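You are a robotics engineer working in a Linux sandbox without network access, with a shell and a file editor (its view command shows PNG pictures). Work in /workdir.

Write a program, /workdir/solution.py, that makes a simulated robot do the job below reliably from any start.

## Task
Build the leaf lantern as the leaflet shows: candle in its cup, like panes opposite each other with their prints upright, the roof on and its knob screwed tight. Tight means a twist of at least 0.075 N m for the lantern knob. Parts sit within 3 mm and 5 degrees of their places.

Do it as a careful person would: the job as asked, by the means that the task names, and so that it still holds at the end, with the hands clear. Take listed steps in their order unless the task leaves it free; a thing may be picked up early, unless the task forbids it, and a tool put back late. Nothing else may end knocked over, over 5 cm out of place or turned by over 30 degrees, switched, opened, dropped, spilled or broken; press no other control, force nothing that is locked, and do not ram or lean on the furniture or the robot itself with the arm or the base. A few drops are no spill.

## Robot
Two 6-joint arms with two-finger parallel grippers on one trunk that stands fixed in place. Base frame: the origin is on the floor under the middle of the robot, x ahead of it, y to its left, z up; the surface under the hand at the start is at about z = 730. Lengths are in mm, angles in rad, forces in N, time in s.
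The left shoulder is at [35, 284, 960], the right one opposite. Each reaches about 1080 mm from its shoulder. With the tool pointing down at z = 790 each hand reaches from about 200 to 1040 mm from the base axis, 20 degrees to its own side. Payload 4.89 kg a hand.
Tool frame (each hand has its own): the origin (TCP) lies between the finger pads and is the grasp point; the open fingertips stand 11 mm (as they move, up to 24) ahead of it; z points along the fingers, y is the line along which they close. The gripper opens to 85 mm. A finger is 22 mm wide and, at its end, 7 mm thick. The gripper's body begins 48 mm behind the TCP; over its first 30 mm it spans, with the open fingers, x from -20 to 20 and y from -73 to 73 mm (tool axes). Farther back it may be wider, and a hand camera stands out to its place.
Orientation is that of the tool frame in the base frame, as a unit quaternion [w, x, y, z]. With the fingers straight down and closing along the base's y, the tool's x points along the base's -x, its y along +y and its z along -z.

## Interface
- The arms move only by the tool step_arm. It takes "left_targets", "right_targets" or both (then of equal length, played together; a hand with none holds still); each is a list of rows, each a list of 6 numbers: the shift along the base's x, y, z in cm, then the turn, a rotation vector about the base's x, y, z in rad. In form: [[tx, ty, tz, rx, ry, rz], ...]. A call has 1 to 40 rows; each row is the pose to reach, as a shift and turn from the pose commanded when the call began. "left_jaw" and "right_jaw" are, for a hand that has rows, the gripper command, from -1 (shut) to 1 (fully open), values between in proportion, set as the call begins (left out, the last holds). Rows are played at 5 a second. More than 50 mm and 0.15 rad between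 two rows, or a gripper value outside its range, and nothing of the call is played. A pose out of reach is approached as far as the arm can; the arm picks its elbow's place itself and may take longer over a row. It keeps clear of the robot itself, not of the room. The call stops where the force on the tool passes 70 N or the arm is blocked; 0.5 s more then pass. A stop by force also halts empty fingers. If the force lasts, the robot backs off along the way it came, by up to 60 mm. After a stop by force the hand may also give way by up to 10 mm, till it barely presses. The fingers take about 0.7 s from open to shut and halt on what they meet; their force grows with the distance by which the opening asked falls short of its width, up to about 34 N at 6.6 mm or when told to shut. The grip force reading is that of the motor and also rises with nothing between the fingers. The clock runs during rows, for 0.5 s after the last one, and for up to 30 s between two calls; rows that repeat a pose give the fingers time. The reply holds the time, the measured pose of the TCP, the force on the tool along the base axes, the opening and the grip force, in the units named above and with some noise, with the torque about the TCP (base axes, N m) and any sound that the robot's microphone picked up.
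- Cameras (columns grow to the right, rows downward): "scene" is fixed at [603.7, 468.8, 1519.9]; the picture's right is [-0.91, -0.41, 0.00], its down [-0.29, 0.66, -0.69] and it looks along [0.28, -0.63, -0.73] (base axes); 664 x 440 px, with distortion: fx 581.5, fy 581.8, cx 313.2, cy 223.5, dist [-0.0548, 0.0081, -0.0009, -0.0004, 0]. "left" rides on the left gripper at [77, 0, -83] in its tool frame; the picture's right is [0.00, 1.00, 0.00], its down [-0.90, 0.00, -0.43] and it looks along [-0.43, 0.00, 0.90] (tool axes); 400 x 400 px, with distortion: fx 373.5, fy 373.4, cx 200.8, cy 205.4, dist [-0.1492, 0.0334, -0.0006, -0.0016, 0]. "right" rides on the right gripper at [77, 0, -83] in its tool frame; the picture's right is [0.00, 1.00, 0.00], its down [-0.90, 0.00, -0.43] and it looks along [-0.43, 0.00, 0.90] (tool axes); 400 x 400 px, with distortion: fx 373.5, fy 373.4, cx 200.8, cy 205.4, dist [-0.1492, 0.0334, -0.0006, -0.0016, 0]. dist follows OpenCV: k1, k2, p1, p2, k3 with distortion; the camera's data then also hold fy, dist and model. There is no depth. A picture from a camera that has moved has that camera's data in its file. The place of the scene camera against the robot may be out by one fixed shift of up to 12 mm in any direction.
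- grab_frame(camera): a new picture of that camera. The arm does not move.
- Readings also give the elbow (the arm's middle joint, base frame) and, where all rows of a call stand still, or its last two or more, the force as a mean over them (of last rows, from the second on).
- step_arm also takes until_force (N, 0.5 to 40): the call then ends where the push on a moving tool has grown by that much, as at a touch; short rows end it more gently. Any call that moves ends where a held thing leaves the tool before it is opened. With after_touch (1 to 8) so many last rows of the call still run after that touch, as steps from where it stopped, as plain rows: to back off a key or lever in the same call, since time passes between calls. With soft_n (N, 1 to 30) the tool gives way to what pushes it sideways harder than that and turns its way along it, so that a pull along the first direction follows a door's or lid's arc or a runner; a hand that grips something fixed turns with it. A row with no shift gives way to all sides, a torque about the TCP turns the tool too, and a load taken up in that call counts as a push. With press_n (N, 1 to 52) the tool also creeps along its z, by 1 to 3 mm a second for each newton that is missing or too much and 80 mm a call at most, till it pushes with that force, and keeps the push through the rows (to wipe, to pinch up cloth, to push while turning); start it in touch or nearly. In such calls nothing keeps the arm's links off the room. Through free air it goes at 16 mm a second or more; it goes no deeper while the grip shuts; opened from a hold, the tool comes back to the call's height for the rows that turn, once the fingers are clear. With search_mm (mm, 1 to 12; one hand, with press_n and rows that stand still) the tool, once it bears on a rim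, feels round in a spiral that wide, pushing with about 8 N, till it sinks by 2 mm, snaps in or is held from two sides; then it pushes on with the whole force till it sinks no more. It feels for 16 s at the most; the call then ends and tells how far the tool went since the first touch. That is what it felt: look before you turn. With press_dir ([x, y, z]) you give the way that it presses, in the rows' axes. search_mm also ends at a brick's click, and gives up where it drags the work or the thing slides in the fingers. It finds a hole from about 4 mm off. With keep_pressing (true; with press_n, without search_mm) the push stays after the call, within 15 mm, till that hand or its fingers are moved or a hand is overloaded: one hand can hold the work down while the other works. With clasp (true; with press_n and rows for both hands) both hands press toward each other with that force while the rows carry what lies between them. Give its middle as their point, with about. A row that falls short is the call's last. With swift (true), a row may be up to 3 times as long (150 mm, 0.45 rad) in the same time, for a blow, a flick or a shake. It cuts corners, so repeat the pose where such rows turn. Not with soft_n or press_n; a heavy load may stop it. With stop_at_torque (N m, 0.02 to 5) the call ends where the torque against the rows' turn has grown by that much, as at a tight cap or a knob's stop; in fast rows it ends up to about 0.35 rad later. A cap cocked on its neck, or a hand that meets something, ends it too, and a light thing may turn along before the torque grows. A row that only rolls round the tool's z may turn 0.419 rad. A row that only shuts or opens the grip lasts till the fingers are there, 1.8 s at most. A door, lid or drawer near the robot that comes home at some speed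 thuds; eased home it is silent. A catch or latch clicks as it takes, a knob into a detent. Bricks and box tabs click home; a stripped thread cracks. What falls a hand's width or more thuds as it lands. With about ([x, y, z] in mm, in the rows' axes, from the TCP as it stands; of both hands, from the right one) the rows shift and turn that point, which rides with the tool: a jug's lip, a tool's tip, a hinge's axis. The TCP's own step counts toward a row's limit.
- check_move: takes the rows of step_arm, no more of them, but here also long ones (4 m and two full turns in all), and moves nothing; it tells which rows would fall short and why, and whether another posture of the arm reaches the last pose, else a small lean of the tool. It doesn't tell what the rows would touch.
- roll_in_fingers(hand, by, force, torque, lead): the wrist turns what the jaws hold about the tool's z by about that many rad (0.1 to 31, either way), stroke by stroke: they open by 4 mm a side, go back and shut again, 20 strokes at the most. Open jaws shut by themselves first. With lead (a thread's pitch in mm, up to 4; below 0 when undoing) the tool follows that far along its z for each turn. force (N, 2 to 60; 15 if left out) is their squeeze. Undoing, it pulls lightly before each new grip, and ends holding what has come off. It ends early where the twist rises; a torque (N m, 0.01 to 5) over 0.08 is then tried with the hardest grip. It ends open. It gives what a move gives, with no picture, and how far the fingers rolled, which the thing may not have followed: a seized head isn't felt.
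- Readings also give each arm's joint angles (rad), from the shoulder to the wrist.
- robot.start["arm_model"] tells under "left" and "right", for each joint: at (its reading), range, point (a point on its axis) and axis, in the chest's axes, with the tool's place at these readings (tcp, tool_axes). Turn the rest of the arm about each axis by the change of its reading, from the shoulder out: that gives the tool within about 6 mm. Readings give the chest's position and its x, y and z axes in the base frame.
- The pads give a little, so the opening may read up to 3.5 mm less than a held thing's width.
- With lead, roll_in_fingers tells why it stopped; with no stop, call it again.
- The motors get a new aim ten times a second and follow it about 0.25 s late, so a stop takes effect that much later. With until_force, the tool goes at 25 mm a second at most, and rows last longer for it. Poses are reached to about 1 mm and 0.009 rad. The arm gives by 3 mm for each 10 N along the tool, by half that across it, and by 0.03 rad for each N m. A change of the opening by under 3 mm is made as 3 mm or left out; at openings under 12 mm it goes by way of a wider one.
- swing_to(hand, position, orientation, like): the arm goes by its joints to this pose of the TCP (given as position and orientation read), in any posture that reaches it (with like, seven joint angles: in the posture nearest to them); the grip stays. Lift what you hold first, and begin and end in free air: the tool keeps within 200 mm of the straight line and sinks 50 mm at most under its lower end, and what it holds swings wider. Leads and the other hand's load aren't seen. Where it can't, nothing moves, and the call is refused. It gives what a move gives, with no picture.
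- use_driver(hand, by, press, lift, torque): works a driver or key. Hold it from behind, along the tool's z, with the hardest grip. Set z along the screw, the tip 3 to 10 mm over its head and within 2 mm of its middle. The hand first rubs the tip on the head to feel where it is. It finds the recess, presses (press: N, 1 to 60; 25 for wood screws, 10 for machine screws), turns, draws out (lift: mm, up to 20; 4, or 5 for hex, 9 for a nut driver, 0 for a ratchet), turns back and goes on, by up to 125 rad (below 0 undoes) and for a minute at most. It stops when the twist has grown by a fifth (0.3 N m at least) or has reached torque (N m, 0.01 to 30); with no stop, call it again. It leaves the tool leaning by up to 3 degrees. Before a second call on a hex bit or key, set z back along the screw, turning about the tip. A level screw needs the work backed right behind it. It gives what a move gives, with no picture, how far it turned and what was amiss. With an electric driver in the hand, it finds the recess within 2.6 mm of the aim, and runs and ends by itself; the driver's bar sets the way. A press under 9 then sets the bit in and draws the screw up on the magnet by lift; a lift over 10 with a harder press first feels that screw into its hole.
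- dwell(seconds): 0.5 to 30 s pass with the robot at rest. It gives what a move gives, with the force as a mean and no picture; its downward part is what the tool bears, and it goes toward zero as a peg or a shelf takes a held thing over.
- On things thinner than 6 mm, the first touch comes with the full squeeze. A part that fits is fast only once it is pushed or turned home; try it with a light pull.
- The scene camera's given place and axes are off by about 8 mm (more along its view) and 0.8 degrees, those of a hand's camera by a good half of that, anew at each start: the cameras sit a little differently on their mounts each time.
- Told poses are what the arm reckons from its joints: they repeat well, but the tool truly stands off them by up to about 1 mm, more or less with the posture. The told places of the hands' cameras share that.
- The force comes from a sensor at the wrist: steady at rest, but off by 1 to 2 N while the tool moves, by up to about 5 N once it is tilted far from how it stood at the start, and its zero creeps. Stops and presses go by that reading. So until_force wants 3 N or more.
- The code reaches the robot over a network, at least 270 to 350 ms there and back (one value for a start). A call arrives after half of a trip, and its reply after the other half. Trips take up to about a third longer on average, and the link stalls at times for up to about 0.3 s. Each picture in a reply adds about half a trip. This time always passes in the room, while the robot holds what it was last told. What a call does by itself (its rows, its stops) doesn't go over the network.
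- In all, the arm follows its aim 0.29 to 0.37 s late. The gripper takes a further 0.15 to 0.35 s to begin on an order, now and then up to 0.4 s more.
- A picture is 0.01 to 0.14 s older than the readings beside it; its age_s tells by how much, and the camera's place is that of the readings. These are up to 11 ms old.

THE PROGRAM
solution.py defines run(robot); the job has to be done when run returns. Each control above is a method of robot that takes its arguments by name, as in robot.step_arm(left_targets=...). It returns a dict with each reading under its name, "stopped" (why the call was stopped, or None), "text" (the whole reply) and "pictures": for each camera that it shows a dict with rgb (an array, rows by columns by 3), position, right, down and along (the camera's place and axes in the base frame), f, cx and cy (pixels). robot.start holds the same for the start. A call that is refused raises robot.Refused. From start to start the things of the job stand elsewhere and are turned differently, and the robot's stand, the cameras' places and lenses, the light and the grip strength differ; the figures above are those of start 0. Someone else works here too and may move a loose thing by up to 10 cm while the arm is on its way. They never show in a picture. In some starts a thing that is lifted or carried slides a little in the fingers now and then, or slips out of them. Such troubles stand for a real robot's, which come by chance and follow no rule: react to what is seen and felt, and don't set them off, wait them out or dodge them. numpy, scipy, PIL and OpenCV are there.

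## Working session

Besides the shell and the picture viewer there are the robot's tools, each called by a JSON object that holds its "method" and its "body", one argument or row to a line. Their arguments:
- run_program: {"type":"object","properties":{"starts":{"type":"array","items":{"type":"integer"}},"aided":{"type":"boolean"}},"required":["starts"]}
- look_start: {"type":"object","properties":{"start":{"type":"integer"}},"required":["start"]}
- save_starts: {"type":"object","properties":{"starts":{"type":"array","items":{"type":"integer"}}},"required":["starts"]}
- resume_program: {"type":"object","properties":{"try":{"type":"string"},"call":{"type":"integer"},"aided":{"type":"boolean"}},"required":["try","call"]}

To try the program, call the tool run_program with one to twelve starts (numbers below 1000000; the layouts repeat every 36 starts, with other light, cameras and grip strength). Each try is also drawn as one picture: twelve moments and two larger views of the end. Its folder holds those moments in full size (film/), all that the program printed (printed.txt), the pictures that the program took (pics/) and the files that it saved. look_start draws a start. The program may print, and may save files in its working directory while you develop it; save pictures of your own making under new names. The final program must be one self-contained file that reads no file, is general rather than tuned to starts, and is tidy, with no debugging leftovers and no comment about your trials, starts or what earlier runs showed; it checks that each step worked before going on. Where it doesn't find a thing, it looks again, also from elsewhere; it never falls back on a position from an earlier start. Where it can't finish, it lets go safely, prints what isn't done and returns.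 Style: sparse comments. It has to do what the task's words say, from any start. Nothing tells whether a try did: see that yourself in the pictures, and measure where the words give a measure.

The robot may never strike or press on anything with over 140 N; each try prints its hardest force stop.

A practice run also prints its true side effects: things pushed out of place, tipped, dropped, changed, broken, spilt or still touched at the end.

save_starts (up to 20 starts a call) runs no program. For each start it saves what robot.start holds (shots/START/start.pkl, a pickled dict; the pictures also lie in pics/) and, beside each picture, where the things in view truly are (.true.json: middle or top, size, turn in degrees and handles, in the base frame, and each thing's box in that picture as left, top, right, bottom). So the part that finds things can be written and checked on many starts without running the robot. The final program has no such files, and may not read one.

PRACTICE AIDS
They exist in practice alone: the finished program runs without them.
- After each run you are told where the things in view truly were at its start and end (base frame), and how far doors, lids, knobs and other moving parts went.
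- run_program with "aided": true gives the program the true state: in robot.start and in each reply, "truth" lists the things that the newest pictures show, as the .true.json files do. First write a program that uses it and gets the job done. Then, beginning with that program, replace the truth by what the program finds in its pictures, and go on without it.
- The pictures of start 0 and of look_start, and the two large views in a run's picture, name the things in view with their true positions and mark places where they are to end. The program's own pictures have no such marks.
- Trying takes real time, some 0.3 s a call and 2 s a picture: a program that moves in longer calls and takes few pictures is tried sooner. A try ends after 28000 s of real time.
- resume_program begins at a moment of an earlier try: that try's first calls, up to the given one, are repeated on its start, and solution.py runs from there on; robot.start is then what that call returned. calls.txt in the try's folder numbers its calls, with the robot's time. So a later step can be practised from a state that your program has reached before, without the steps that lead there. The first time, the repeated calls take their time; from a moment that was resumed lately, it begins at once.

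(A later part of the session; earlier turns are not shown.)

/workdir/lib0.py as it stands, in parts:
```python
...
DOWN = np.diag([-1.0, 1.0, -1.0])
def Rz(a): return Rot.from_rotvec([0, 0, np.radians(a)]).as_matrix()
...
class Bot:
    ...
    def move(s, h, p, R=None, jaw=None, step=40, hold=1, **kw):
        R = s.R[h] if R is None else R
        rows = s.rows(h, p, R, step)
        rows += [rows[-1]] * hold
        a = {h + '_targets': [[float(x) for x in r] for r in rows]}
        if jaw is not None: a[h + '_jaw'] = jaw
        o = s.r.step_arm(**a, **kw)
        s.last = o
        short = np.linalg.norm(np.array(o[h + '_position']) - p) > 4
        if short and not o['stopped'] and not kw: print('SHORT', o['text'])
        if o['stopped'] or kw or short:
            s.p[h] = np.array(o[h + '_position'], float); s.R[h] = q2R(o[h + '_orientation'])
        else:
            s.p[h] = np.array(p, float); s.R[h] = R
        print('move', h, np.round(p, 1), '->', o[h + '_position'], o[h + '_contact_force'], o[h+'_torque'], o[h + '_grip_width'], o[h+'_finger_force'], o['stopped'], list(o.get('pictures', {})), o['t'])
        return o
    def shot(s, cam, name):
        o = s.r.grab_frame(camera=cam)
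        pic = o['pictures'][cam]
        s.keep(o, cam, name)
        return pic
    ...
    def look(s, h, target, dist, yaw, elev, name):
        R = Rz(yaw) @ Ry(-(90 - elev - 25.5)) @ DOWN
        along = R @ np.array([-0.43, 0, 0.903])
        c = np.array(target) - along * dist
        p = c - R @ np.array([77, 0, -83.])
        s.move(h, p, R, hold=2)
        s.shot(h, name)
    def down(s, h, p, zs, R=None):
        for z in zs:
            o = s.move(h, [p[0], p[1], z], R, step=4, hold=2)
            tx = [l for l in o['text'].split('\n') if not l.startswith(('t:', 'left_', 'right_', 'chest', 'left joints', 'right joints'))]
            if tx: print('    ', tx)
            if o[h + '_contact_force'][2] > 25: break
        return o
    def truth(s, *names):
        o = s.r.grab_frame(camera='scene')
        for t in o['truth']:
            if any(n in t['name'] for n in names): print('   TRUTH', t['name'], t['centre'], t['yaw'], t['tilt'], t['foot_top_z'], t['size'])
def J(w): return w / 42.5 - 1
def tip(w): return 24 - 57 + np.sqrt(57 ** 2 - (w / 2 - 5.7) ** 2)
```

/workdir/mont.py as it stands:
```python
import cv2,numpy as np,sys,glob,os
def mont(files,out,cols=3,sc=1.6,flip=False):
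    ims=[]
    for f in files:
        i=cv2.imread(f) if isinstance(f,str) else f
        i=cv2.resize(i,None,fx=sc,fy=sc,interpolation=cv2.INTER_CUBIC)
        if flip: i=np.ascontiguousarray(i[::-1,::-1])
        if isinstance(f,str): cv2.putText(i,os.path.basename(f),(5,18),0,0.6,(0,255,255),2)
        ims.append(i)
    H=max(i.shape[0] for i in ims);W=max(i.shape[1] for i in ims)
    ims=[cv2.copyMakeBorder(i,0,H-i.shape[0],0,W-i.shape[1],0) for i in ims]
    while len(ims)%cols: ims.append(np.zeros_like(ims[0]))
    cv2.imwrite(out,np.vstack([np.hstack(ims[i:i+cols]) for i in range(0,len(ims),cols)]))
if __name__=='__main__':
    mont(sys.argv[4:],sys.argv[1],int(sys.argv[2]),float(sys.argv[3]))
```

```bash
cd /workdir; d=runs/006_start0; grep -vE "^(left|right|chest|SHORT)" $d/printed.txt | sed 's/None \[\]//; s/move right//' | awk 'NR<=85' | cut -c1-170
```

```text
move left [ 520  450 1080] -> [519.8, 450.0, 1080.2] [0.2, 0.8, -1.1] [-0.15, -0.02, 0.02] 85.1 0.0  2.4
CUP
 [873.6   3.  860. ] -> [873.5, 3.4, 859.2] [0.1, -0.4, -0.4] [0.02, -0.02, 0.01] 62.1 0.1  5.5
 [873.6   3.  766.7] -> [873.5, 2.6, 766.7] [-1.3, -0.2, 0.5] [0.0, -0.16, 0.01] 62.4 0.1  7.5
 [873.6   3.  766.7] -> [873.4, 2.5, 767.0] [-0.9, 0.1, 0.2] [-0.04, -0.1, 0.0] 46.7 33.2  10.0
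 [873.6   3.  860. ] -> [873.2, 2.7, 859.7] [-0.2, -0.5, -1.2] [0.05, -0.04, 0.02] 46.7 33.5  11.7
 [738.6 -75.  860. ] -> [738.5, -74.9, 860.4] [-0.6, 0.1, -0.6] [-0.02, -0.08, 0.02] 46.7 33.4  13.7
 [738.6 -75.  803.7] -> [738.8, -75.0, 804.1] [-0.9, 0.1, -0.7] [-0.04, -0.11, 0.02] 46.7 33.5  18.0
 [738.6 -75.  798.7] -> [738.1, -75.3, 799.1] [-0.4, 0.4, 0.0] [-0.07, -0.03, -0.02] 46.7 33.3  19.7
 [738.6 -75.  796.7] -> [738.1, -75.3, 796.9] [0.1, -0.6, -1.1] [0.08, 0.0, 0.03] 46.7 33.2  21.2
 [738.6 -75.  794.7] -> [738.4, -75.3, 794.7] [-0.4, -0.1, -0.6] [0.0, -0.04, 0.01] 46.7 33.8  22.8
 [738.6 -75.  792.7] -> [738.3, -75.4, 793.1] [0.1, 0.1, -0.5] [-0.03, 0.03, 0.01] 46.7 33.6  24.3
 [738.6 -75.  790.7] -> [738.3, -75.4, 793.0] [-0.6, -0.2, 4.0] [-0.07, 0.08, 0.01] 46.7 33.6  25.8
 [738.6 -75.  788.7] -> [738.4, -75.4, 793.0] [-1.8, -0.7, 8.1] [-0.07, 0.1, 0.0] 46.7 33.5  27.3
 [738.6 -75.  786.7] -> [738.3, -75.3, 792.9] [-5.0, -2.2, 19.2] [-0.14, 0.09, 0.01] 46.7 33.5  29.1
 [738.3 -75.3 792.9] -> [738.4, -75.3, 792.9] [-5.0, -2.1, 18.9] [-0.14, 0.03, -0.01] 46.7 33.4  30.9
 [738.3 -75.3 792.9] -> [738.4, -75.3, 792.9] [-0.1, 0.2, 0.4] [-0.05, 0.0, 0.01] 60.5 0.1  34.2
 [738.3 -75.3 860. ] -> [738.8, -75.0, 849.9] [-1.0, 0.2, -0.3] [-0.04, -0.16, -0.03] 60.5 0.2  35.8
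   TRUTH lantern cup [742.0, -74.0, 777.0] -90.0 0 [767.0, 787.0] [47.0, 47.0, 20.0]
   TRUTH slate lantern base [742.0, -75.0, 757.0] -90.0 0 [741.0, 773.0] [132.0, 132.0, 32.0]
CANDLE
 [873.3 -75.  880. ] -> [873.1, -74.8, 879.4] [-0.4, -0.1, 0.0] [0.0, -0.07, 0.02] 56.3 0.0  38.2
 [873.3 -75.  791.7] -> [873.0, -74.7, 791.2] [-0.2, 0.6, 0.4] [-0.1, 0.0, 0.0] 56.3 0.1  40.1
 [873.3 -75.  791.7] -> [873.0, -74.8, 791.6] [0.0, 0.7, 0.8] [-0.05, 0.03, 0.01] 39.7 34.0  42.7
 [873.3 -75.  880. ] -> [873.0, -74.8, 879.6] [0.0, 0.1, -0.3] [-0.03, 0.01, 0.01] 39.7 33.7  44.4
 [738.3 -75.  880. ] -> [738.2, -74.8, 880.2] [-0.3, 0.0, -0.7] [-0.02, -0.05, 0.01] 39.7 33.6  46.3
 [738.3 -75.  842.7] -> [738.6, -74.9, 842.2] [-0.6, -0.1, 0.4] [-0.01, -0.06, 0.02] 39.7 33.6  49.6
 [738.3 -75.  835.7] -> [738.7, -74.9, 835.7] [-0.4, 0.4, 0.1] [-0.07, -0.05, 0.01] 39.7 34.1  51.4
 [738.3 -75.  831.7] -> [738.5, -74.8, 831.8] [-0.8, -0.3, 0.1] [0.04, -0.1, 0.03] 39.7 33.7  52.9
 [738.3 -75.  827.7] -> [738.7, -74.8, 827.3] [-0.4, 0.3, -0.3] [-0.06, -0.04, 0.01] 39.7 33.6  54.4
 [738.3 -75.  824.7] -> [738.8, -74.8, 824.8] [-0.1, 0.3, 0.7] [-0.06, -0.06, 0.01] 39.7 34.0  55.9
 [738.3 -75.  821.7] -> [738.8, -74.8, 824.7] [-1.2, -0.3, 6.1] [-0.08, 0.0, 0.01] 39.7 33.4  57.5
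 [738.3 -75.  819.7] -> [738.8, -74.7, 824.7] [-1.8, -0.9, 9.5] [-0.08, 0.04, 0.02] 39.7 33.8  59.0
 [738.3 -75.  817.7] -> [738.7, -74.7, 824.6] [-2.2, -0.7, 22.3] [-0.18, 0.05, 0.0] 39.7 33.9  60.7
 [738.7 -74.7 824.6] -> [738.8, -74.7, 824.6] [-2.2, -0.6, 22.1] [-0.17, 0.01, 0.0] 39.7 34.4  62.0
 [738.7 -74.7 824.6] -> [739.2, -74.5, 823.8] [-0.5, 0.1, 0.3] [-0.04, -0.06, 0.02] 54.1 0.0  65.0
 [738.7 -74.7 900. ] -> [738.0, -74.8, 887.8] [-0.7, 0.8, -0.6] [-0.13, -0.13, -0.03] 54.1 0.0  66.5
   TRUTH lantern cup [743.0, -74.0, 777.0] -90.0 0 [767.0, 787.0] [47.0, 47.0, 20.0]
   TRUTH battery candle [743.0, -74.0, 805.0] -90.0 0 [774.0, 837.0] [40.0, 40.0, 63.0]
   TRUTH slate lantern base [742.0, -75.0, 757.0] -90.0 0 [741.0, 773.0] [132.0, 132.0, 32.0]
POST
 [ 752. -210.  985.] -> [751.7, -209.9, 985.2] [0.3, 0.6, -0.2] [-0.07, 0.03, -0.01] 33.9 0.1  69.6
 [ 752.  -210.   847.9] -> [751.7, -210.3, 847.5] [-0.5, 0.8, -0.8] [-0.13, -0.08, 0.0] 33.9 0.1  71.9
 [ 752.  -210.   847.9] -> [751.7, -210.4, 847.7] [-0.5, 0.5, -0.3] [-0.12, -0.09, 0.0] 17.9 34.2  74.6
 [ 752. -210.  985.] -> [751.8, -210.3, 985.1] [0.5, -0.2, -0.3] [0.02, 0.05, -0.01] 17.9 33.5  76.5
 [790. -27. 985.] -> [789.1, -27.1, 985.1] [-0.4, -0.3, -0.4] [0.03, -0.08, 0.0] 17.9 33.8  78.7
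 [790.  -27.  876.9] -> [789.9, -27.3, 877.3] [-0.4, 0.5, 0.1] [-0.08, -0.06, 0.01] 17.9 33.8  85.6
 [790.  -27.  870.9] -> [789.9, -27.3, 870.7] [0.0, 0.9, 1.0] [-0.13, -0.02, 0.02] 17.9 33.7  87.3
 [790.  -27.  867.9] -> [789.9, -27.2, 867.7] [0.7, 0.0, 0.3] [-0.06, -0.01, 0.01] 17.9 33.4  88.8
 [790.  -27.  863.9] -> [790.0, -27.2, 863.6] [0.7, 0.6, -0.4] [-0.13, 0.01, -0.01] 17.9 33.8  90.4
 [790.  -27.  859.9] -> [790.2, -27.2, 860.1] [-0.4, 0.4, 0.2] [-0.06, -0.07, 0.0] 17.9 34.1  91.9
 [790.  -27.  856.9] -> [790.1, -27.3, 856.8] [0.4, -0.2, 0.3] [0.01, 0.05, 0.0] 17.9 33.9  93.4
 [790.  -27.  853.9] -> [790.3, -27.2, 855.5] [-0.4, -0.2, 3.7] [-0.05, 0.05, 0.0] 17.9 34.2  95.0
 [790.  -27.  851.9] -> [790.4, -27.2, 855.5] [-1.1, -0.1, 7.9] [-0.12, 0.11, 0.0] 17.9 33.7  96.5
 [790.  -27.  849.9] -> [790.4, -27.1, 855.5] [-1.9, -0.4, 11.6] [-0.15, 0.16, 0.01] 17.9 33.5  98.0
 [790.  -27.  847.9] -> [790.4, -27.2, 855.3] [-1.4, -1.0, 23.4] [-0.08, 0.14, 0.0] 17.9 34.1  99.7
 [790.  -27.  845.9] -> [790.6, -27.0, 843.8] [-0.5, -1.7, 19.1] [-0.19, -0.09, 0.01] 17.9 33.2  101.7
 [790.  -27.  843.8] -> [790.9, -27.0, 843.6] [-1.7, -2.1, 22.7] [-0.25, -0.03, 0.0] 17.9 34.0  103.0
 [790.  -27.  843.8] -> [791.0, -27.1, 842.8] [-0.1, 0.7, 0.3] [-0.11, -0.03, -0.01] 32.0 0.0  106.2
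 [790.6 -27.  985. ] -> [788.9, -26.6, 972.8] [0.1, 0.4, 0.0] [-0.08, 0.01, -0.01] 32.0 0.1  108.1
   TRUTH grooved post [790.0, -27.0, 804.0] -90.0 0 [749.0, 859.0] [18.0, 18.0, 110.0]
   TRUTH grooved post [752.0, -270.0, 796.0] -90.0 0 [741.0, 851.0] [18.0, 18.0, 110.0]
   TRUTH grooved post [812.0, -210.0, 796.0] -90.0 0 [741.0, 851.0] [18.0, 18.0, 110.0]
   TRUTH grooved post [812.0, -270.0, 796.0] -90.0 0 [741.0, 851.0] [18.0, 18.0, 110.0]
   TRUTH slate lantern base [742.0, -75.0, 757.0] -90.0 0 [741.0, 773.0] [132.0, 132.0, 32.0]
POST
 [ 812. -210.  985.] -> [812.4, -210.7, 984.1] [-0.7, 0.7, 0.0] [-0.1, -0.1, -0.02] 35.2 0.1  110.7
 [ 812.  -210.   847.9] -> [812.9, -210.3, 846.9] [-0.1, 0.2, 0.2] [-0.04, -0.02, 0.0] 35.2 0.0  112.8
 [ 812.  -210.   847.9] -> [812.9, -210.3, 847.0] [-0.1, 0.0, 0.3] [-0.05, -0.02, 0.0] 17.9 33.6  115.6
 [ 812. -210.  985.] -> [812.3, -210.0, 983.8] [0.2, 0.3, 0.2] [-0.05, 0.03, 0.0] 17.9 34.0  117.5
 [ 790. -123.  985.] -> [790.4, -123.4, 984.1] [-0.3, -0.1, -0.1] [0.0, -0.05, 0.01] 17.9 33.9  119.2
 [ 790.  -123.   876.9] -> [791.1, -123.3, 876.0] [-0.3, 0.0, 0.0] [0.0, -0.06, 0.0] 17.9 34.3  126.1
 [ 790.  -123.   870.9] -> [791.0, -123.1, 869.9] [-0.3, 0.3, 0.2] [-0.06, -0.04, 0.01] 17.9 33.5  127.9
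 [ 790.  -123.   867.9] -> [791.2, -123.4, 867.0] [-0.6, -0.3, 0.1] [0.0, -0.07, -0.01] 17.9 34.0  129.4
 [ 790.  -123.   863.9] -> [791.0, -123.2, 862.9] [-0.1, 0.1, 0.0] [-0.05, -0.01, 0.01] 17.9 34.1  130.9
 [ 790.  -123.   859.9] -> [791.1, -123.3, 858.8] [0.2, -0.1, 0.3] [0.0, 0.02, 0.01] 17.9 34.2  132.5
 [ 790.  -123.   856.9] -> [791.1, -123.4, 856.7] [-0.8, -0.3, 0.8] [0.03, -0.13, 0.02] 17.9 34.1  134.0
 [ 790.  -123.   853.9] -> [791.2, -123.3, 856.3] [-1.1, -0.3, 6.6] [-0.03, 0.05, 0.01] 17.9 34.2  135.5
 [ 790.  -123.   851.9] -> [791.3, -123.2, 856.3] [-1.7, -0.6, 10.5] [-0.04, 0.12, 0.02] 17.9 33.5  137.0
 [ 790.  -123.   849.9] -> [791.0, -123.0, 856.2] [-1.8, -1.7, 21.1] [-0.13, 0.07, 0.0] 17.9 34.2  138.8
 [ 790.  -123.   847.9] -> [790.2, -123.0, 846.9] [0.6, -1.0, 18.0] [-0.03, -0.1, 0.01] 17.9 34.4  140.7
 [ 790.  -123.   845.9] -> [790.2, -123.0, 846.9] [-0.1, -1.7, 21.9] [-0.05, -0.06, 0.01] 17.9 34.0  142.2
 [ 790.  -123.   846.9] -> [790.2, -123.0, 846.9] [-0.1, -1.7, 21.8] [-0.04, -0.04, 0.01] 17.9 34.2  143.5
 [ 790.  -123.   846.9] -> [789.9, -123.1, 846.0] [0.1, 0.3, 0.5] [-0.03, 0.01, 0.02] 32.0 0.0  146.5
 [ 790.2 -123.   985. ] -> [788.3, -123.0, 973.5] [-0.2, 0.5, 0.1] [-0.07, -0.04, -0.01] 32.0 0.2  148.4
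```

```bash
cd /workdir; python3 - <<'E'
s=open('lib0.py').read()
s=s.replace("""        short = np.linalg.norm(np.array(o[h + '_position']) - p) > 4
        if short and not o['stopped'] and not kw: print('SHORT', o['text'])
        if o['stopped'] or kw or short:""","""        short = 'out of reach' in o['text']
        if short: print('SHORT', [l for l in o['text'].split('\\n') if 'reach' in l])
        if o['stopped'] or short:""")
s=s.replace("if o[h + '_contact_force'][2] > 25: break","if o[h + '_contact_force'][2] > 7: break")
s=s.replace("print('move', h, np.round(p, 1), '->', o[h + '_position'], o[h + '_contact_force'], o[h+'_torque'], o[h + '_grip_width'], o[h+'_finger_force'], o['stopped'], list(o.get('pictures', {})), o['t'])","print(h[0], np.round(p, 1), '->', o[h + '_position'], o[h + '_contact_force'], o[h + '_grip_width'], o['stopped'] or '', o['t'])")
open('lib0.py','w').write(s)
E
tail -3 runs/006_start0/calls.txt
cat lib0.py > solution.py; cat >> solution.py <<'E'
def run(robot):
    robot.start = robot.dwell(seconds=0.5) if 'left_position' not in robot.start else robot.start
    b = Bot(robot)
    b.move('right', [650, -400, 1000], DOWN)
    B=np.array([742,-75.])
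    def pick(h, c, R, w, wo, up=930):
        p=np.array(c,float)-R[:,2]*(tip(w)-8)
        off=p-c
        b.move(h,[p[0],p[1],up],R,jaw=J(wo))
        b.move(h,p,R,hold=2)
        b.move(h,p,R,jaw=-1,hold=5)
        b.move(h,[p[0],p[1],up],R)
        return off
    def release(h,wo,up=930):
        p=np.array(b.last[h+'_position']); 
        b.move(h,[b.p[h][0],b.p[h][1],p[2]],hold=1)
        b.move(h,b.p[h],jaw=J(wo),hold=5)
        b.move(h,[p[0],p[1],up])
    h='left'
    b.look(h,[738,110,800], 220, 170, 55, 'pane_back')
    b.move(h,[738,110,985],Rz(-90)@DOWN)
    for i,(px,(sx,sy)) in enumerate(zip([738,902,790,846],[(-1,0),(1,0),(0,-1),(0,1)])):
        print('PANE')
        R=Rz(-90)@DOWN
        off=pick(h,[px,110,814],R,3,24,965)
        b.shot(h,f'pane{i}_held')
        q=B+48*np.array([sx,sy])
        if sy: R=DOWN
        b.move(h,[*q,965],R)
        z0=814-741+off[2]
        b.move(h,[*q,z0+862],R)
        b.shot(h,f'pane{i}_over')
        b.down(h,q,[z0+z for z in (858,855,852,848,840,820,800,780,770,767,765,763)])
        release(h,20,965)
        b.truth('post','pane')
    b.look(h,[742,-75,850], 200, 0, 85, 'panes_in')
E
```

```text
116 228.4 s grab_frame
117 230.7 s step_arm
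118 231.1 s grab_frame
```

{"method": "resume_program", "body": {
  "try": "runs/006_start0",
  "call": 117,
  "aided": true
}}

```text
start 0: the program crashed; ended at 250 s after 13 calls; force stops 0; side effects: none; picture: runs/007_start0/film.png
truly, at the start (base frame, mm): lantern cup middle [877.0, 3.0, 751.0], turned -90.0 degrees; battery candle middle [877.0, -75.0, 772.0], turned -90.0 degrees; grooved post middle [752.0, -210.0, 796.0], turned -90.0 degrees; grooved post middle [752.0, -270.0, 796.0], turned -90.0 degrees; grooved post middle [812.0, -210.0, 796.0], turned -90.0 degrees; grooved post middle [812.0, -270.0, 796.0], turned -90.0 degrees; fern pane middle [738.0, 110.0, 785.0], turned -90.0 degrees; fern pane middle [902.0, 110.0, 785.0], turned -90.0 degrees; berry pane middle [790.0, 110.0, 785.0], turned -90.0 degrees; berry pane middle [846.0, 110.0, 785.0], turned -90.0 degrees; lantern roof middle [852.0, -390.0, 772.0], turned -90.0 degrees; lantern knob middle [877.0, -143.0, 755.0], turned -90.0 degrees; slate lantern base middle [742.0, -75.0, 757.0], turned -90.0 degrees; lantern board middle [812.0, -75.0, 744.0], turned -90.0 degrees
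truly, at the end (base frame, mm): battery candle middle [743.0, -74.0, 805.0], turned -90.0 degrees; grooved post middle [694.0, -26.0, 804.0], turned -90.0 degrees; grooved post middle [695.0, -122.0, 804.0], turned -90.0 degrees; fern pane middle [739.0, 110.0, 785.0], turned -90.0 degrees; fern pane middle [902.0, 110.0, 785.0], turned -90.0 degrees; berry pane middle [790.0, 110.0, 785.0], turned -90.0 degrees; berry pane middle [845.0, 110.0, 785.0], turned -90.0 degrees; lantern roof middle [852.0, -390.0, 772.0], turned -90.0 degrees; lantern knob middle [877.0, -143.0, 755.0], turned -90.0 degrees; slate lantern base middle [742.0, -75.0, 757.0], turned -90.0 degrees; lantern board middle [812.0, -75.0, 744.0], turned -90.0 degrees; lantern leaflet middle [1093.0, -61.0, 863.0], turned -90.0 degrees
-0.5] 85.1  239.2
SHORT ['left hand out of reach, approached as far as the arm can: row 1 (row 1: joint 6 at its end (1 is at the shoulder); short by 5.0 mm and 0.122 rad)']
l [738 110 985] -> [762.4, 120.1, 918.8] [1.0, -0.9, -0.3] 85.1  240.8
PANE
SHORT ['left hand out of reach, approached as far as the arm can: row 1 (row 1: joint 6 at its end (1 is at the shoulder); short by 4.0 mm and 0.122 rad)']
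l [738. 110. 965.] -> [763.6, 120.5, 918.6] [0.9, -1.3, -0.3] 24.3  242.5
SHORT ['left hand out of reach, approached as far as the arm can: row 1 (row 1: joint 6 at its end (1 is at the shoulder); short by 6.0 mm and 0.122 rad)']
l [738.  110.  829.8] -> [763.1, 121.5, 918.7] [0.7, -1.2, -0.3] 24.3  243.7
SHORT ['left hand out of reach, approached as far as the arm can: row 1 (row 1: joint 6 at its end (1 is at the shoulder); short by 6.0 mm and 0.122 rad)']
l [738.  110.  829.8] -> [763.2, 121.4, 917.6] [0.6, -1.3, -0.1] 0.0  245.4
SHORT ['left hand out of reach, approached as far as the arm can: row 1 (row 1: joint 6 at its end (1 is at the shoulder); short by 4.0 mm and 0.122 rad)']
l [738. 110. 965.] -> [763.7, 122.7, 918.8] [0.4, -1.2, -0.3] 0.0  246.5
SHORT ['left hand out of reach, approached as far as the arm can: row 1 (row 1: joint 6 at its end (1 is at the shoulder); short by 14.0 mm and 0.122 rad)']
l [694. -75. 965.] -> [763.3, 122.8, 918.7] [0.7, -0.9, -0.6] 0.0  248.1
SHORT ['left hand out of reach, approached as far as the arm can: row 1 (row 1: joint 6 at its end (1 is at the shoulder); short by 14.0 mm and 0.122 rad)']
l [694.  -75.  950.8] -> [762.8, 122.4, 918.7] [0.4, -0.6, -0.2] 0.0  249.3
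Traceback (most recent call last):
  File "solution.py", line 98, in run
    b.down(h,q,[z0+z for z in (858,855,852,848,840,820,800,780,770,767,765,763)])
    ~~~~~~^^^^^^^^^^^^^^^^^^^^^^^^^^^^^^^^^^^^^^^^^^^^^^^^^^^^^^^^^^^^^^^^^^^^^^^
  File "solution.py", line 55, in down
    o = s.move(h, [p[0], p[1], z], R, step=4, hold=2)
  File "solution.py", line 27, in move
    o = s.r.step_arm(**a, **kw)
Refused: the rows must be a list of 1 to 40 entries
```

```bash
cd /workdir; python3 mont.py v/a.png 2 1.6 runs/007_start0/pane_back.png runs/006_start0/posts_in.png; sed -i "/pane_back/d; s/b.move(h,\[\*q,z0+862\],R)/b.move(h,[*q,z0+862],R,hold=2)/" solution.py; sed -i "s/o = s.move(h, \[p\[0\], p\[1\], z\], R, step=4, hold=2)/o = s.move(h, [p[0], p[1], z], R, step=5, hold=2)/" solution.py
```

```text
(no output)
```

View /workdir/v/a.png

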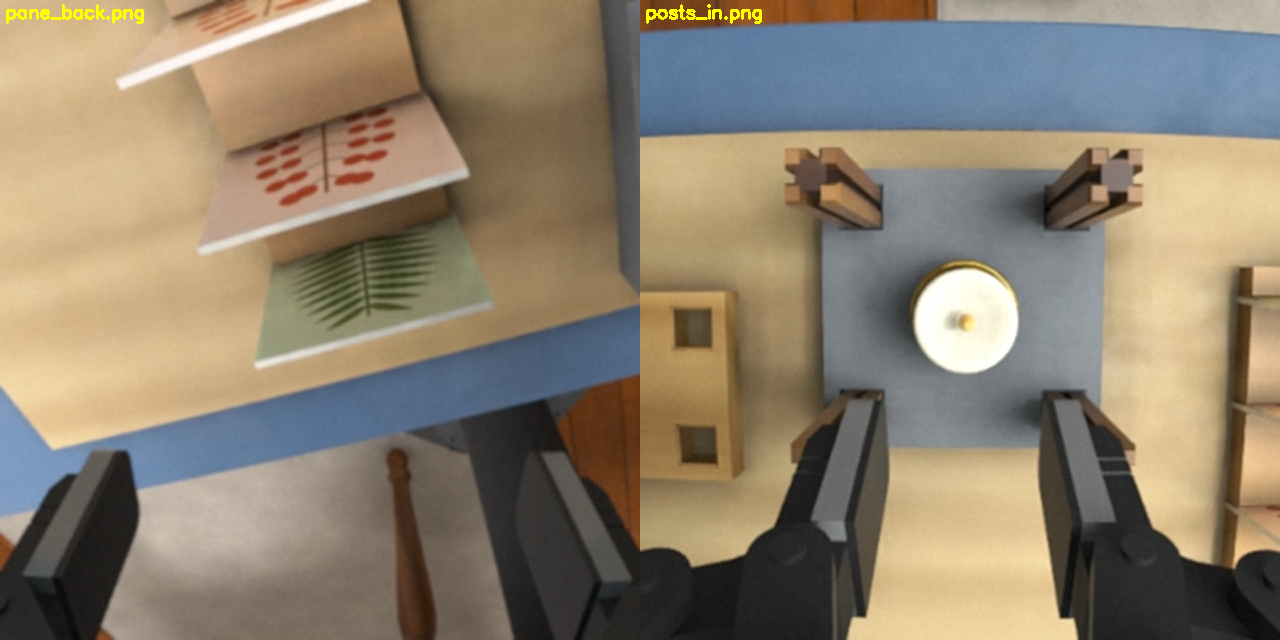

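{"method": "resume_program", "body": {
  "try": "runs/006_start0",
  "call": 117,
  "aided": true
}}

```text
start 0: the program ran to its end; ended at 404 s after 100 calls; force stops 0; side effects: none; picture: runs/008_start0/film.png
truly, at the start (base frame, mm): lantern cup middle [877.0, 3.0, 751.0], turned -90.0 degrees; battery candle middle [877.0, -75.0, 772.0], turned -90.0 degrees; grooved post middle [752.0, -210.0, 796.0], turned -90.0 degrees; grooved post middle [752.0, -270.0, 796.0], turned -90.0 degrees; grooved post middle [812.0, -210.0, 796.0], turned -90.0 degrees; grooved post middle [812.0, -270.0, 796.0], turned -90.0 degrees; fern pane middle [738.0, 110.0, 785.0], turned -90.0 degrees; fern pane middle [902.0, 110.0, 785.0], turned -90.0 degrees; berry pane middle [790.0, 110.0, 785.0], turned -90.0 degrees; berry pane middle [846.0, 110.0, 785.0], turned -90.0 degrees; lantern roof middle [852.0, -390.0, 772.0], turned -90.0 degrees; lantern knob middle [877.0, -143.0, 755.0], turned -90.0 degrees; slate lantern base middle [742.0, -75.0, 757.0], turned -90.0 degrees; lantern board middle [812.0, -75.0, 744.0], turned -90.0 degrees
truly, at the end (base frame, mm): lantern cup middle [743.0, -74.0, 777.0], turned -90.0 degrees; battery candle middle [743.0, -74.0, 805.0], turned -90.0 degrees; grooved post middle [790.0, -27.0, 804.0], turned -89.0 degrees; grooved post middle [694.0, -27.0, 804.0], turned -90.0 degrees; grooved post middle [790.0, -123.0, 804.0], turned -90.0 degrees; grooved post middle [694.0, -123.0, 804.0], turned -90.0 degrees; fern pane middle [739.0, 113.0, 785.0], turned -90.0 degrees; fern pane middle [790.0, -75.0, 811.0], turned -90.0 degrees; berry pane middle [742.0, -123.0, 811.0], turned 0.0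 degrees; berry pane middle [742.0, -27.0, 811.0], turned 0.0 degrees; lantern roof middle [852.0, -390.0, 772.0], turned -90.0 degrees; lantern knob middle [877.0, -143.0, 755.0], turned -90.0 degrees; slate lantern base middle [742.0, -75.0, 757.0], turned -90.0 degrees; lantern board middle [812.0, -75.0, 744.0], turned -90.0 degrees; lantern leaflet middle [1093.0, -61.0, 863.0], turned -90.0 degrees
ANE
l [846. 110. 965.] -> [846.3, 109.1, 965.3] [0.5, -0.7, -1.0] 24.0  362.5
l [846.  110.  829.8] -> [846.6, 109.3, 830.6] [0.0, -0.2, -0.5] 24.0  364.6
l [846.  110.  829.8] -> [846.6, 109.3, 830.7] [0.6, -0.1, -0.9] 2.9  367.4
l [846. 110. 965.] -> [846.2, 109.2, 966.0] [0.2, -0.8, -0.8] 2.9  369.3
l [742. -27. 965.] -> [742.4, -27.9, 966.1] [0.9, -1.3, -0.6] 2.9  373.5
l [742.  -27.  950.8] -> [742.2, -27.3, 951.4] [-0.3, -0.5, -0.9] 2.9  375.0
l [742.  -27.  946.8] -> [742.1, -27.5, 947.3] [0.6, -0.4, -0.4] 2.9  377.0
l [742.  -27.  943.8] -> [742.2, -27.7, 944.3] [0.7, -0.1, -0.6] 2.9  378.6
l [742.  -27.  940.8] -> [742.2, -27.8, 942.0] [0.8, 0.5, 0.0] 2.9  380.1
l [742.  -27.  936.8] -> [742.2, -27.8, 937.7] [0.2, -0.9, 0.6] 2.9  381.6
l [742.  -27.  928.8] -> [742.2, -28.0, 929.9] [0.7, -0.4, -0.2] 2.9  383.3
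l [742.  -27.  908.8] -> [742.4, -28.0, 909.8] [0.4, -0.5, -0.3] 2.9  385.4
l [742.  -27.  888.8] -> [742.5, -27.8, 889.7] [0.0, -0.5, -0.7] 2.9  387.6
l [742.  -27.  868.8] -> [742.2, -27.9, 869.3] [0.0, -0.3, -0.4] 2.9  389.7
l [742.  -27.  858.8] -> [742.2, -27.7, 859.6] [0.6, -0.7, 0.0] 2.9  391.4
l [742.  -27.  855.8] -> [742.2, -27.7, 856.5] [-0.1, -0.4, -1.0] 2.9  392.9
l [742.  -27.  853.8] -> [742.4, -27.7, 856.4] [0.0, -0.2, 2.9] 2.9  394.5
l [742.  -27.  851.8] -> [742.5, -27.8, 856.4] [-1.1, 0.2, 6.7] 2.9  396.0
l [742.  -27.  856.4] -> [742.4, -27.9, 857.3] [0.3, -0.2, -1.0] 2.9  397.3
l [742.  -27.  856.4] -> [742.4, -27.9, 857.3] [0.4, -0.7, -0.9] 19.8  400.0
l [742.5 -27.8 965. ] -> [742.7, -28.4, 966.2] [0.2, -0.2, -0.1] 19.8  401.8
   TRUTH grooved post [790.0, -27.0, 804.0] -89.0 0 [749.0, 859.0] [18.0, 18.0, 110.0]
   TRUTH grooved post [694.0, -27.0, 804.0] -90.0 0 [749.0, 859.0] [18.0, 18.0, 110.0]
   TRUTH grooved post [790.0, -123.0, 804.0] -90.0 0 [749.0, 859.0] [18.0, 18.0, 110.0]
   TRUTH grooved post [694.0, -123.0, 804.0] -90.0 0 [749.0, 859.0] [18.0, 18.0, 110.0]
   TRUTH fern pane [739.0, 113.0, 785.0] -90.0 4 [741.0, 829.0] [85.0, 3.0, 88.0]
   TRUTH fern pane [790.0, -75.0, 811.0] -90.0 0 [767.0, 855.0] [85.0, 3.0, 88.0]
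   TRUTH berry pane [742.0, -123.0, 811.0] 0.0 0 [767.0, 855.0] [85.0, 3.0, 88.0]
   TRUTH berry pane [742.0, -27.0, 811.0] 0.0 0 [767.0, 855.0] [85.0, 3.0, 88.0]
SHORT ['left hand out of reach, approached as far as the arm can: row 2 (row 2: joint 3 at its end (1 is at the shoulder); short by 5.0 mm and 0.035 rad)']
l [767.8 -75.  944.6] -> [757.0, -55.5, 954.1] [0.9, -1.0, 0.0] 19.8  403.8
```

```bash
cd /workdir; d=runs/008_start0; head -16 $d/printed.txt | cut -c1-200; grep -n -A18 PANE $d/printed.txt | sed -n 24,36p | cut -c1-120; python3 mont.py v/a.png 3 1.5 $d/pane1_held.png $d/pane1_over.png $d/pane2_held.png $d/pane2_over.png $d/pane3_over.png $d/panes_in.png; tail -2 $d/calls.txt
```

```text
r [ 650 -400 1000] -> [649.7, -399.9, 999.4] [-0.2, 0.0, 0.0] 32.0  233.6
l [738 110 985] -> [738.0, 109.7, 984.8] [0.2, -0.2, -0.5] 85.1  237.4
PANE
l [738. 110. 965.] -> [738.3, 109.9, 965.2] [0.3, -0.4, -0.2] 24.3  239.3
l [738.  110.  829.8] -> [738.4, 109.8, 829.3] [1.1, -0.2, -1.0] 24.0  241.4
l [738.  110.  829.8] -> [738.1, 109.8, 829.4] [-0.5, -0.4, -0.5] 2.9  244.1
l [738. 110. 965.] -> [737.7, 109.9, 958.3] [0.1, -0.3, -0.4] 0.0 stopped in row 4 (left hand): the held thing left the tool; the commanded pose is now the measured one 245.7
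l [694. -75. 965.] -> [693.8, -75.0, 965.1] [0.1, 0.0, -0.5] 0.0  248.3
l [694.  -75.  950.8] -> [694.2, -75.3, 950.4] [0.0, -0.5, -0.3] 0.0  249.8
l [694.  -75.  946.8] -> [694.2, -75.2, 946.6] [0.1, -1.4, 0.1] 0.0  251.9
l [694.  -75.  943.8] -> [694.4, -75.2, 943.4] [-0.4, -1.1, 0.3] 0.0  253.4
l [694.  -75.  940.8] -> [694.1, -75.3, 940.5] [0.3, -0.4, 0.1] 0.0  254.9
l [694.  -75.  936.8] -> [694.1, -75.3, 936.7] [-0.1, -0.3, 0.1] 0.0  256.5
l [694.  -75.  928.8] -> [694.1, -75.3, 928.2] [0.3, -0.9, -0.4] 0.0  258.2
l [694.  -75.  908.8] -> [694.2, -75.3, 908.5] [0.6, -0.2, -0.1] 0.0  260.3
l [694.  -75.  888.8] -> [694.3, -75.2, 888.6] [-0.2, -1.2, -0.5] 0.0  262.4
36-l [902.  110.  829.8] -> [901.7, 110.0, 829.3] [0.4, -1.4, -0.7] 24.0  281.4
37-l [902.  110.  829.8] -> [901.8, 110.0, 829.4] [0.7, -1.4, -0.2] 2.9  284.2
38-SHORT ['left hand out of reach, approached as far as the arm can: row 4 (row 4: joint 3 at its end (1 is at the shoul
39-l [902. 110. 965.] -> [900.0, 111.0, 943.9] [0.3, -0.8, -0.6] 2.9  285.9
40-l [790. -75. 965.] -> [789.9, -76.1, 966.0] [0.5, -0.6, -0.2] 2.9  288.7
41-l [790.  -75.  950.8] -> [790.2, -75.5, 951.7] [-0.5, -0.8, -0.6] 2.9  290.2
42-l [790.  -75.  946.8] -> [790.4, -75.6, 947.8] [0.0, -0.7, -0.4] 2.9  292.2
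43-l [790.  -75.  943.8] -> [790.5, -75.3, 944.6] [0.2, -1.0, -0.1] 2.9  293.8
44-l [790.  -75.  940.8] -> [790.3, -75.6, 941.6] [0.1, -1.1, -0.3] 2.9  295.3
45-l [790.  -75.  936.8] -> [790.2, -75.6, 937.8] [0.6, -0.5, -0.8] 2.9  296.8
46-l [790.  -75.  928.8] -> [790.1, -75.8, 929.4] [0.3, 0.2, -0.2] 2.9  298.5
47-l [790.  -75.  908.8] -> [790.5, -75.6, 909.8] [-0.6, -0.1, -1.0] 2.9  300.7
48-l [790.  -75.  888.8] -> [790.0, -75.6, 889.2] [-0.2, -1.6, -1.4] 2.9  302.8
216 403.8 s step_arm
217 404.1 s grab_frame
```

View /workdir/v/a.png

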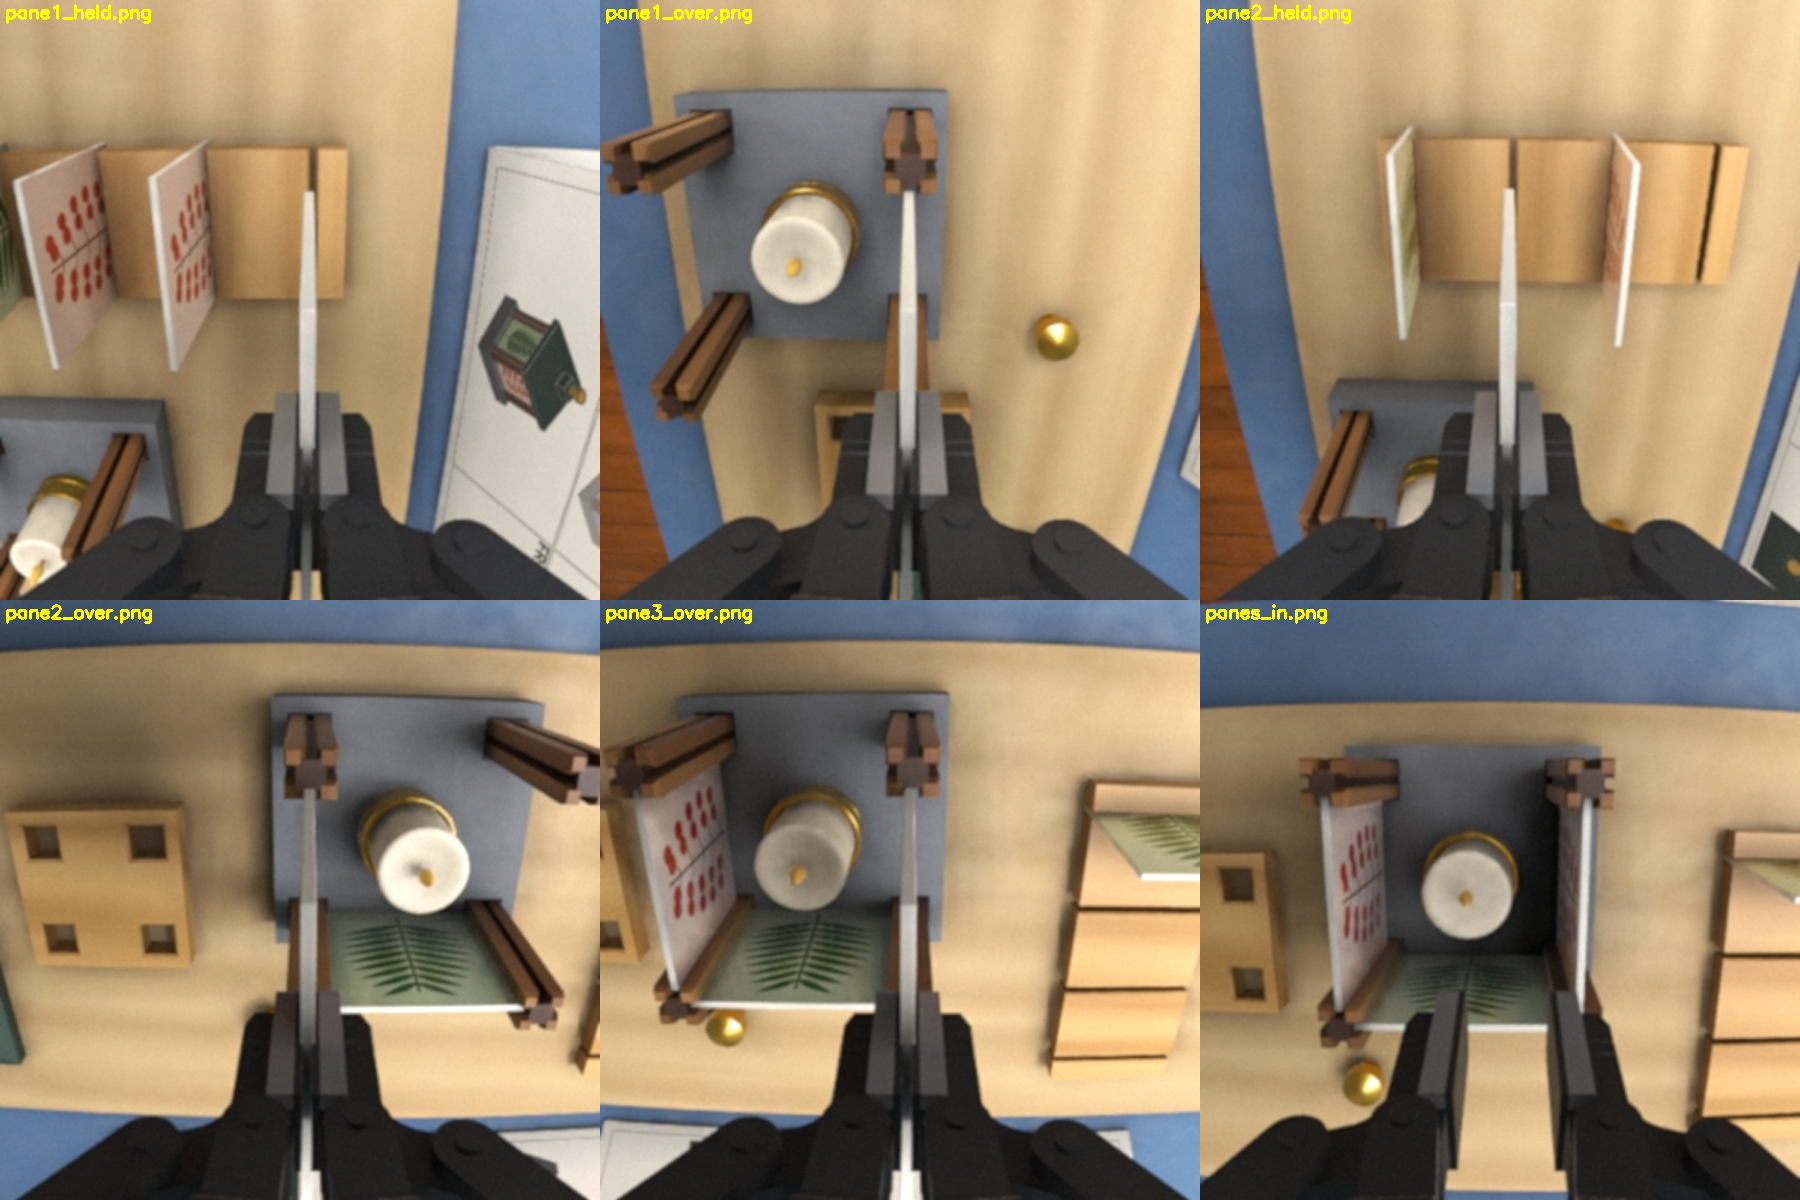

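```bash
cd /workdir; cat lib0.py > solution.py; cat >> solution.py <<'E'
def run(robot):
    b = Bot(robot)
    B=np.array([742,-75.])
    def pick(h, c, R, w, wo, up=930):
        p=np.array(c,float)-R[:,2]*(tip(w)-8)
        off=p-c
        b.move(h,[p[0],p[1],up],R,jaw=J(wo))
        b.move(h,p,R,hold=2)
        b.move(h,p,R,jaw=-1,hold=5)
        b.move(h,[p[0],p[1],up],R)
        return off
    def release(h,wo,up=930):
        p=np.array(b.last[h+'_position']); 
        b.move(h,[b.p[h][0],b.p[h][1],p[2]],hold=1)
        b.move(h,b.p[h],jaw=J(wo),hold=5)
        b.move(h,[p[0],p[1],up])
    h='left'
    b.move(h,[738,110,985],Rz(-90)@DOWN)
    for i,(px,(sx,sy)) in enumerate(zip([738],[(-1,0)])):
        print('PANE')
        R=Rz(-90)@DOWN
        off=pick(h,[px,113,814],R,3,24,965)
        b.shot(h,f'pane{i}_held')
        q=B+48*np.array([sx,sy])
        if sy: R=DOWN
        b.move(h,[*q,965],R)
        z0=814-741+off[2]
        b.move(h,[*q,z0+862],R,hold=2)
        b.shot(h,f'pane{i}_over')
        b.down(h,q,[z0+z for z in (858,855,852,840,770,767,765,763)])
        release(h,20,965)
        b.truth('post','pane')
    b.move(h,[600,350,1000],DOWN)
    h='right'
    print('ROOF')
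    off=pick(h,[852,-390,784],DOWN,30,50,960)
    z0=784-741+off[2]
    b.move(h,[*B,960],DOWN)
    b.shot(h,'roof_over')
    b.down(h,B,[z0+z for z in (864,860,858,856,854,852,850,848,846)])
    release(h,48,980)
    b.truth('post','pane','roof')
    b.shot(h,'roof_on')
    print('KNOB')
    R=Rz(30)@DOWN
    off=pick(h,[877,-143,759],R,25,42,970)
    z0=759-741+off[2]
    b.shot(h,'knob_held')
    b.move(h,[*B,970],DOWN)
    b.shot(h,'knob_over')
    b.down(h,B,[z0+z for z in (918,916,914,912,910,908,906,904,902,900,898)])
    b.shot(h,'knob_touch')
    b.truth('roof','knob')
E
```

```text
(no output)
```

{"method": "resume_program", "body": {
  "try": "runs/008_start0",
  "call": 216,
  "aided": true
}}

```text
start 0: the program ran to its end; ended at 503 s after 54 calls; force stops 0; side effects: lantern fern1 is still touched; picture: runs/009_start0/film.png
truly, at the start (base frame, mm): lantern cup middle [877.0, 3.0, 751.0], turned -90.0 degrees; battery candle middle [877.0, -75.0, 772.0], turned -90.0 degrees; grooved post middle [752.0, -210.0, 796.0], turned -90.0 degrees; grooved post middle [752.0, -270.0, 796.0], turned -90.0 degrees; grooved post middle [812.0, -210.0, 796.0], turned -90.0 degrees; grooved post middle [812.0, -270.0, 796.0], turned -90.0 degrees; fern pane middle [738.0, 110.0, 785.0], turned -90.0 degrees; fern pane middle [902.0, 110.0, 785.0], turned -90.0 degrees; berry pane middle [790.0, 110.0, 785.0], turned -90.0 degrees; berry pane middle [846.0, 110.0, 785.0], turned -90.0 degrees; lantern roof middle [852.0, -390.0, 772.0], turned -90.0 degrees; lantern knob middle [877.0, -143.0, 755.0], turned -90.0 degrees; slate lantern base middle [742.0, -75.0, 757.0], turned -90.0 degrees; lantern board middle [812.0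, -75.0, 744.0], turned -90.0 degrees
truly, at the end (base frame, mm): lantern cup middle [741.0, -76.0, 777.0], turned -89.0 degrees; battery candle middle [742.0, -79.0, 807.0], turned -88.0 degrees; grooved post middle [792.0, -27.0, 805.0], turned -91.0 degrees; grooved post middle [685.0, -29.0, 812.0], turned -91.0 degrees; grooved post middle [703.0, -211.0, 750.0], turned 15.0 degrees; grooved post middle [686.0, -124.0, 811.0], turned -91.0 degrees; fern pane middle [686.0, -77.0, 811.0], turned -90.0 degrees; fern pane middle [753.0, -55.0, 871.0], turned 177.0 degrees; berry pane middle [743.0, -194.0, 760.0], turned 80.0 degrees; berry pane middle [736.0, -30.0, 828.0], turned -28.0 degrees; lantern roof middle [788.0, -129.0, 819.0], turned -109.0 degrees; lantern knob middle [877.0, -143.0, 755.0], turned -91.0 degrees; slate lantern base middle [740.0, -76.0, 757.0], turned -91.0 degrees; lantern board middle [812.0, -75.0, 744.0], turned -90.0 degrees; lantern leaflet middle [1093.0, -61.0, 863.0], turned -90.0 degrees
2, -0.7, -1.5] 30.1  461.6
r [742.  -75.  922.2] -> [743.1, -74.5, 927.2] [1.7, -0.5, 8.1] 30.1  465.4
r [742.  -75.  927.2] -> [742.3, -74.8, 927.8] [0.3, 0.3, -0.1] 30.1  466.8
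r [742.  -75.  927.2] -> [742.3, -74.9, 928.0] [-0.1, -0.1, 0.6] 48.3  469.3
r [743.1 -74.5 980. ] -> [743.3, -74.1, 980.6] [0.2, -0.1, 0.5] 48.3  470.8
   TRUTH grooved post [792.0, -27.0, 805.0] -91.0 4 [749.0, 860.0] [18.0, 18.0, 110.0]
   TRUTH grooved post [685.0, -29.0, 812.0] -91.0 9 [756.0, 868.0] [18.0, 18.0, 110.0]
   TRUTH grooved post [703.0, -211.0, 750.0] 15.0 90 [741.0, 759.0] [18.0, 18.0, 110.0]
   TRUTH grooved post [685.0, -124.0, 811.0] -91.0 8 [755.0, 867.0] [18.0, 18.0, 110.0]
   TRUTH fern pane [685.0, -76.0, 811.0] -90.0 9 [767.0, 855.0] [85.0, 3.0, 88.0]
   TRUTH fern pane [877.0, -104.0, 758.0] 178.0 110 [741.0, 774.0] [85.0, 3.0, 88.0]
   TRUTH berry pane [743.0, -194.0, 760.0] 80.0 90 [759.0, 762.0] [85.0, 3.0, 88.0]
   TRUTH berry pane [736.0, -29.0, 827.0] -29.0 82 [779.0, 875.0] [85.0, 3.0, 88.0]
   TRUTH lantern roof [785.0, -125.0, 820.0] -109.0 42 [747.0, 893.0] [132.0, 132.0, 62.0]
KNOB
r [ 877. -143.  970.] -> [877.1, -143.0, 970.4] [-0.9, 0.1, 0.3] 42.2  473.9
r [ 877.  -143.   774.6] -> [876.8, -140.5, 784.8] [-5.4, 4.2, 19.2] 44.5  476.2
r [ 877.  -143.   774.6] -> [878.9, -140.4, 789.7] [-2.6, 2.6, 26.7] 23.7  478.8
r [ 877. -143.  970.] -> [877.0, -142.3, 970.4] [-0.1, 0.4, -0.3] 2.6  480.9
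r [742. -75. 970.] -> [742.3, -74.8, 970.7] [0.0, -0.3, 0.2] 2.6  483.5
r [742.  -75.  951.6] -> [742.5, -74.5, 953.1] [-0.6, -0.1, 3.8] 2.6  486.3
r [742.  -75.  949.6] -> [742.4, -74.1, 951.5] [0.6, 0.2, 3.4] 2.6  487.9
r [742.  -75.  947.6] -> [742.5, -74.0, 949.2] [0.2, 0.5, 1.9] 2.6  489.4
r [742.  -75.  945.6] -> [742.3, -74.2, 946.8] [-0.6, -0.5, 3.0] 2.6  490.9
r [742.  -75.  943.6] -> [742.4, -74.1, 944.5] [-0.4, 0.1, 2.5] 2.9  492.4
r [742.  -75.  941.6] -> [742.1, -74.1, 943.3] [-0.8, 0.2, 2.5] 2.9  493.9
r [742.  -75.  939.6] -> [742.2, -73.9, 940.1] [0.4, 1.2, 0.7] 2.9  495.5
r [742.  -75.  937.6] -> [742.6, -74.7, 938.2] [0.1, 0.7, 1.5] 2.9  497.0
r [742.  -75.  935.6] -> [742.6, -74.5, 936.1] [0.0, 0.6, 0.8] 2.9  498.5
r [742.  -75.  933.6] -> [742.7, -74.4, 934.3] [-0.1, 0.5, 0.7] 2.9  500.0
r [742.  -75.  931.6] -> [741.6, -74.6, 932.4] [0.2, 0.8, 0.7] 2.9  501.6
   TRUTH lantern roof [788.0, -129.0, 819.0] -109.0 45 [742.0, 897.0] [132.0, 132.0, 62.0]
   TRUTH lantern knob [877.0, -143.0, 755.0] -91.0 0 [741.0, 769.0] [25.0, 25.0, 28.0]
```

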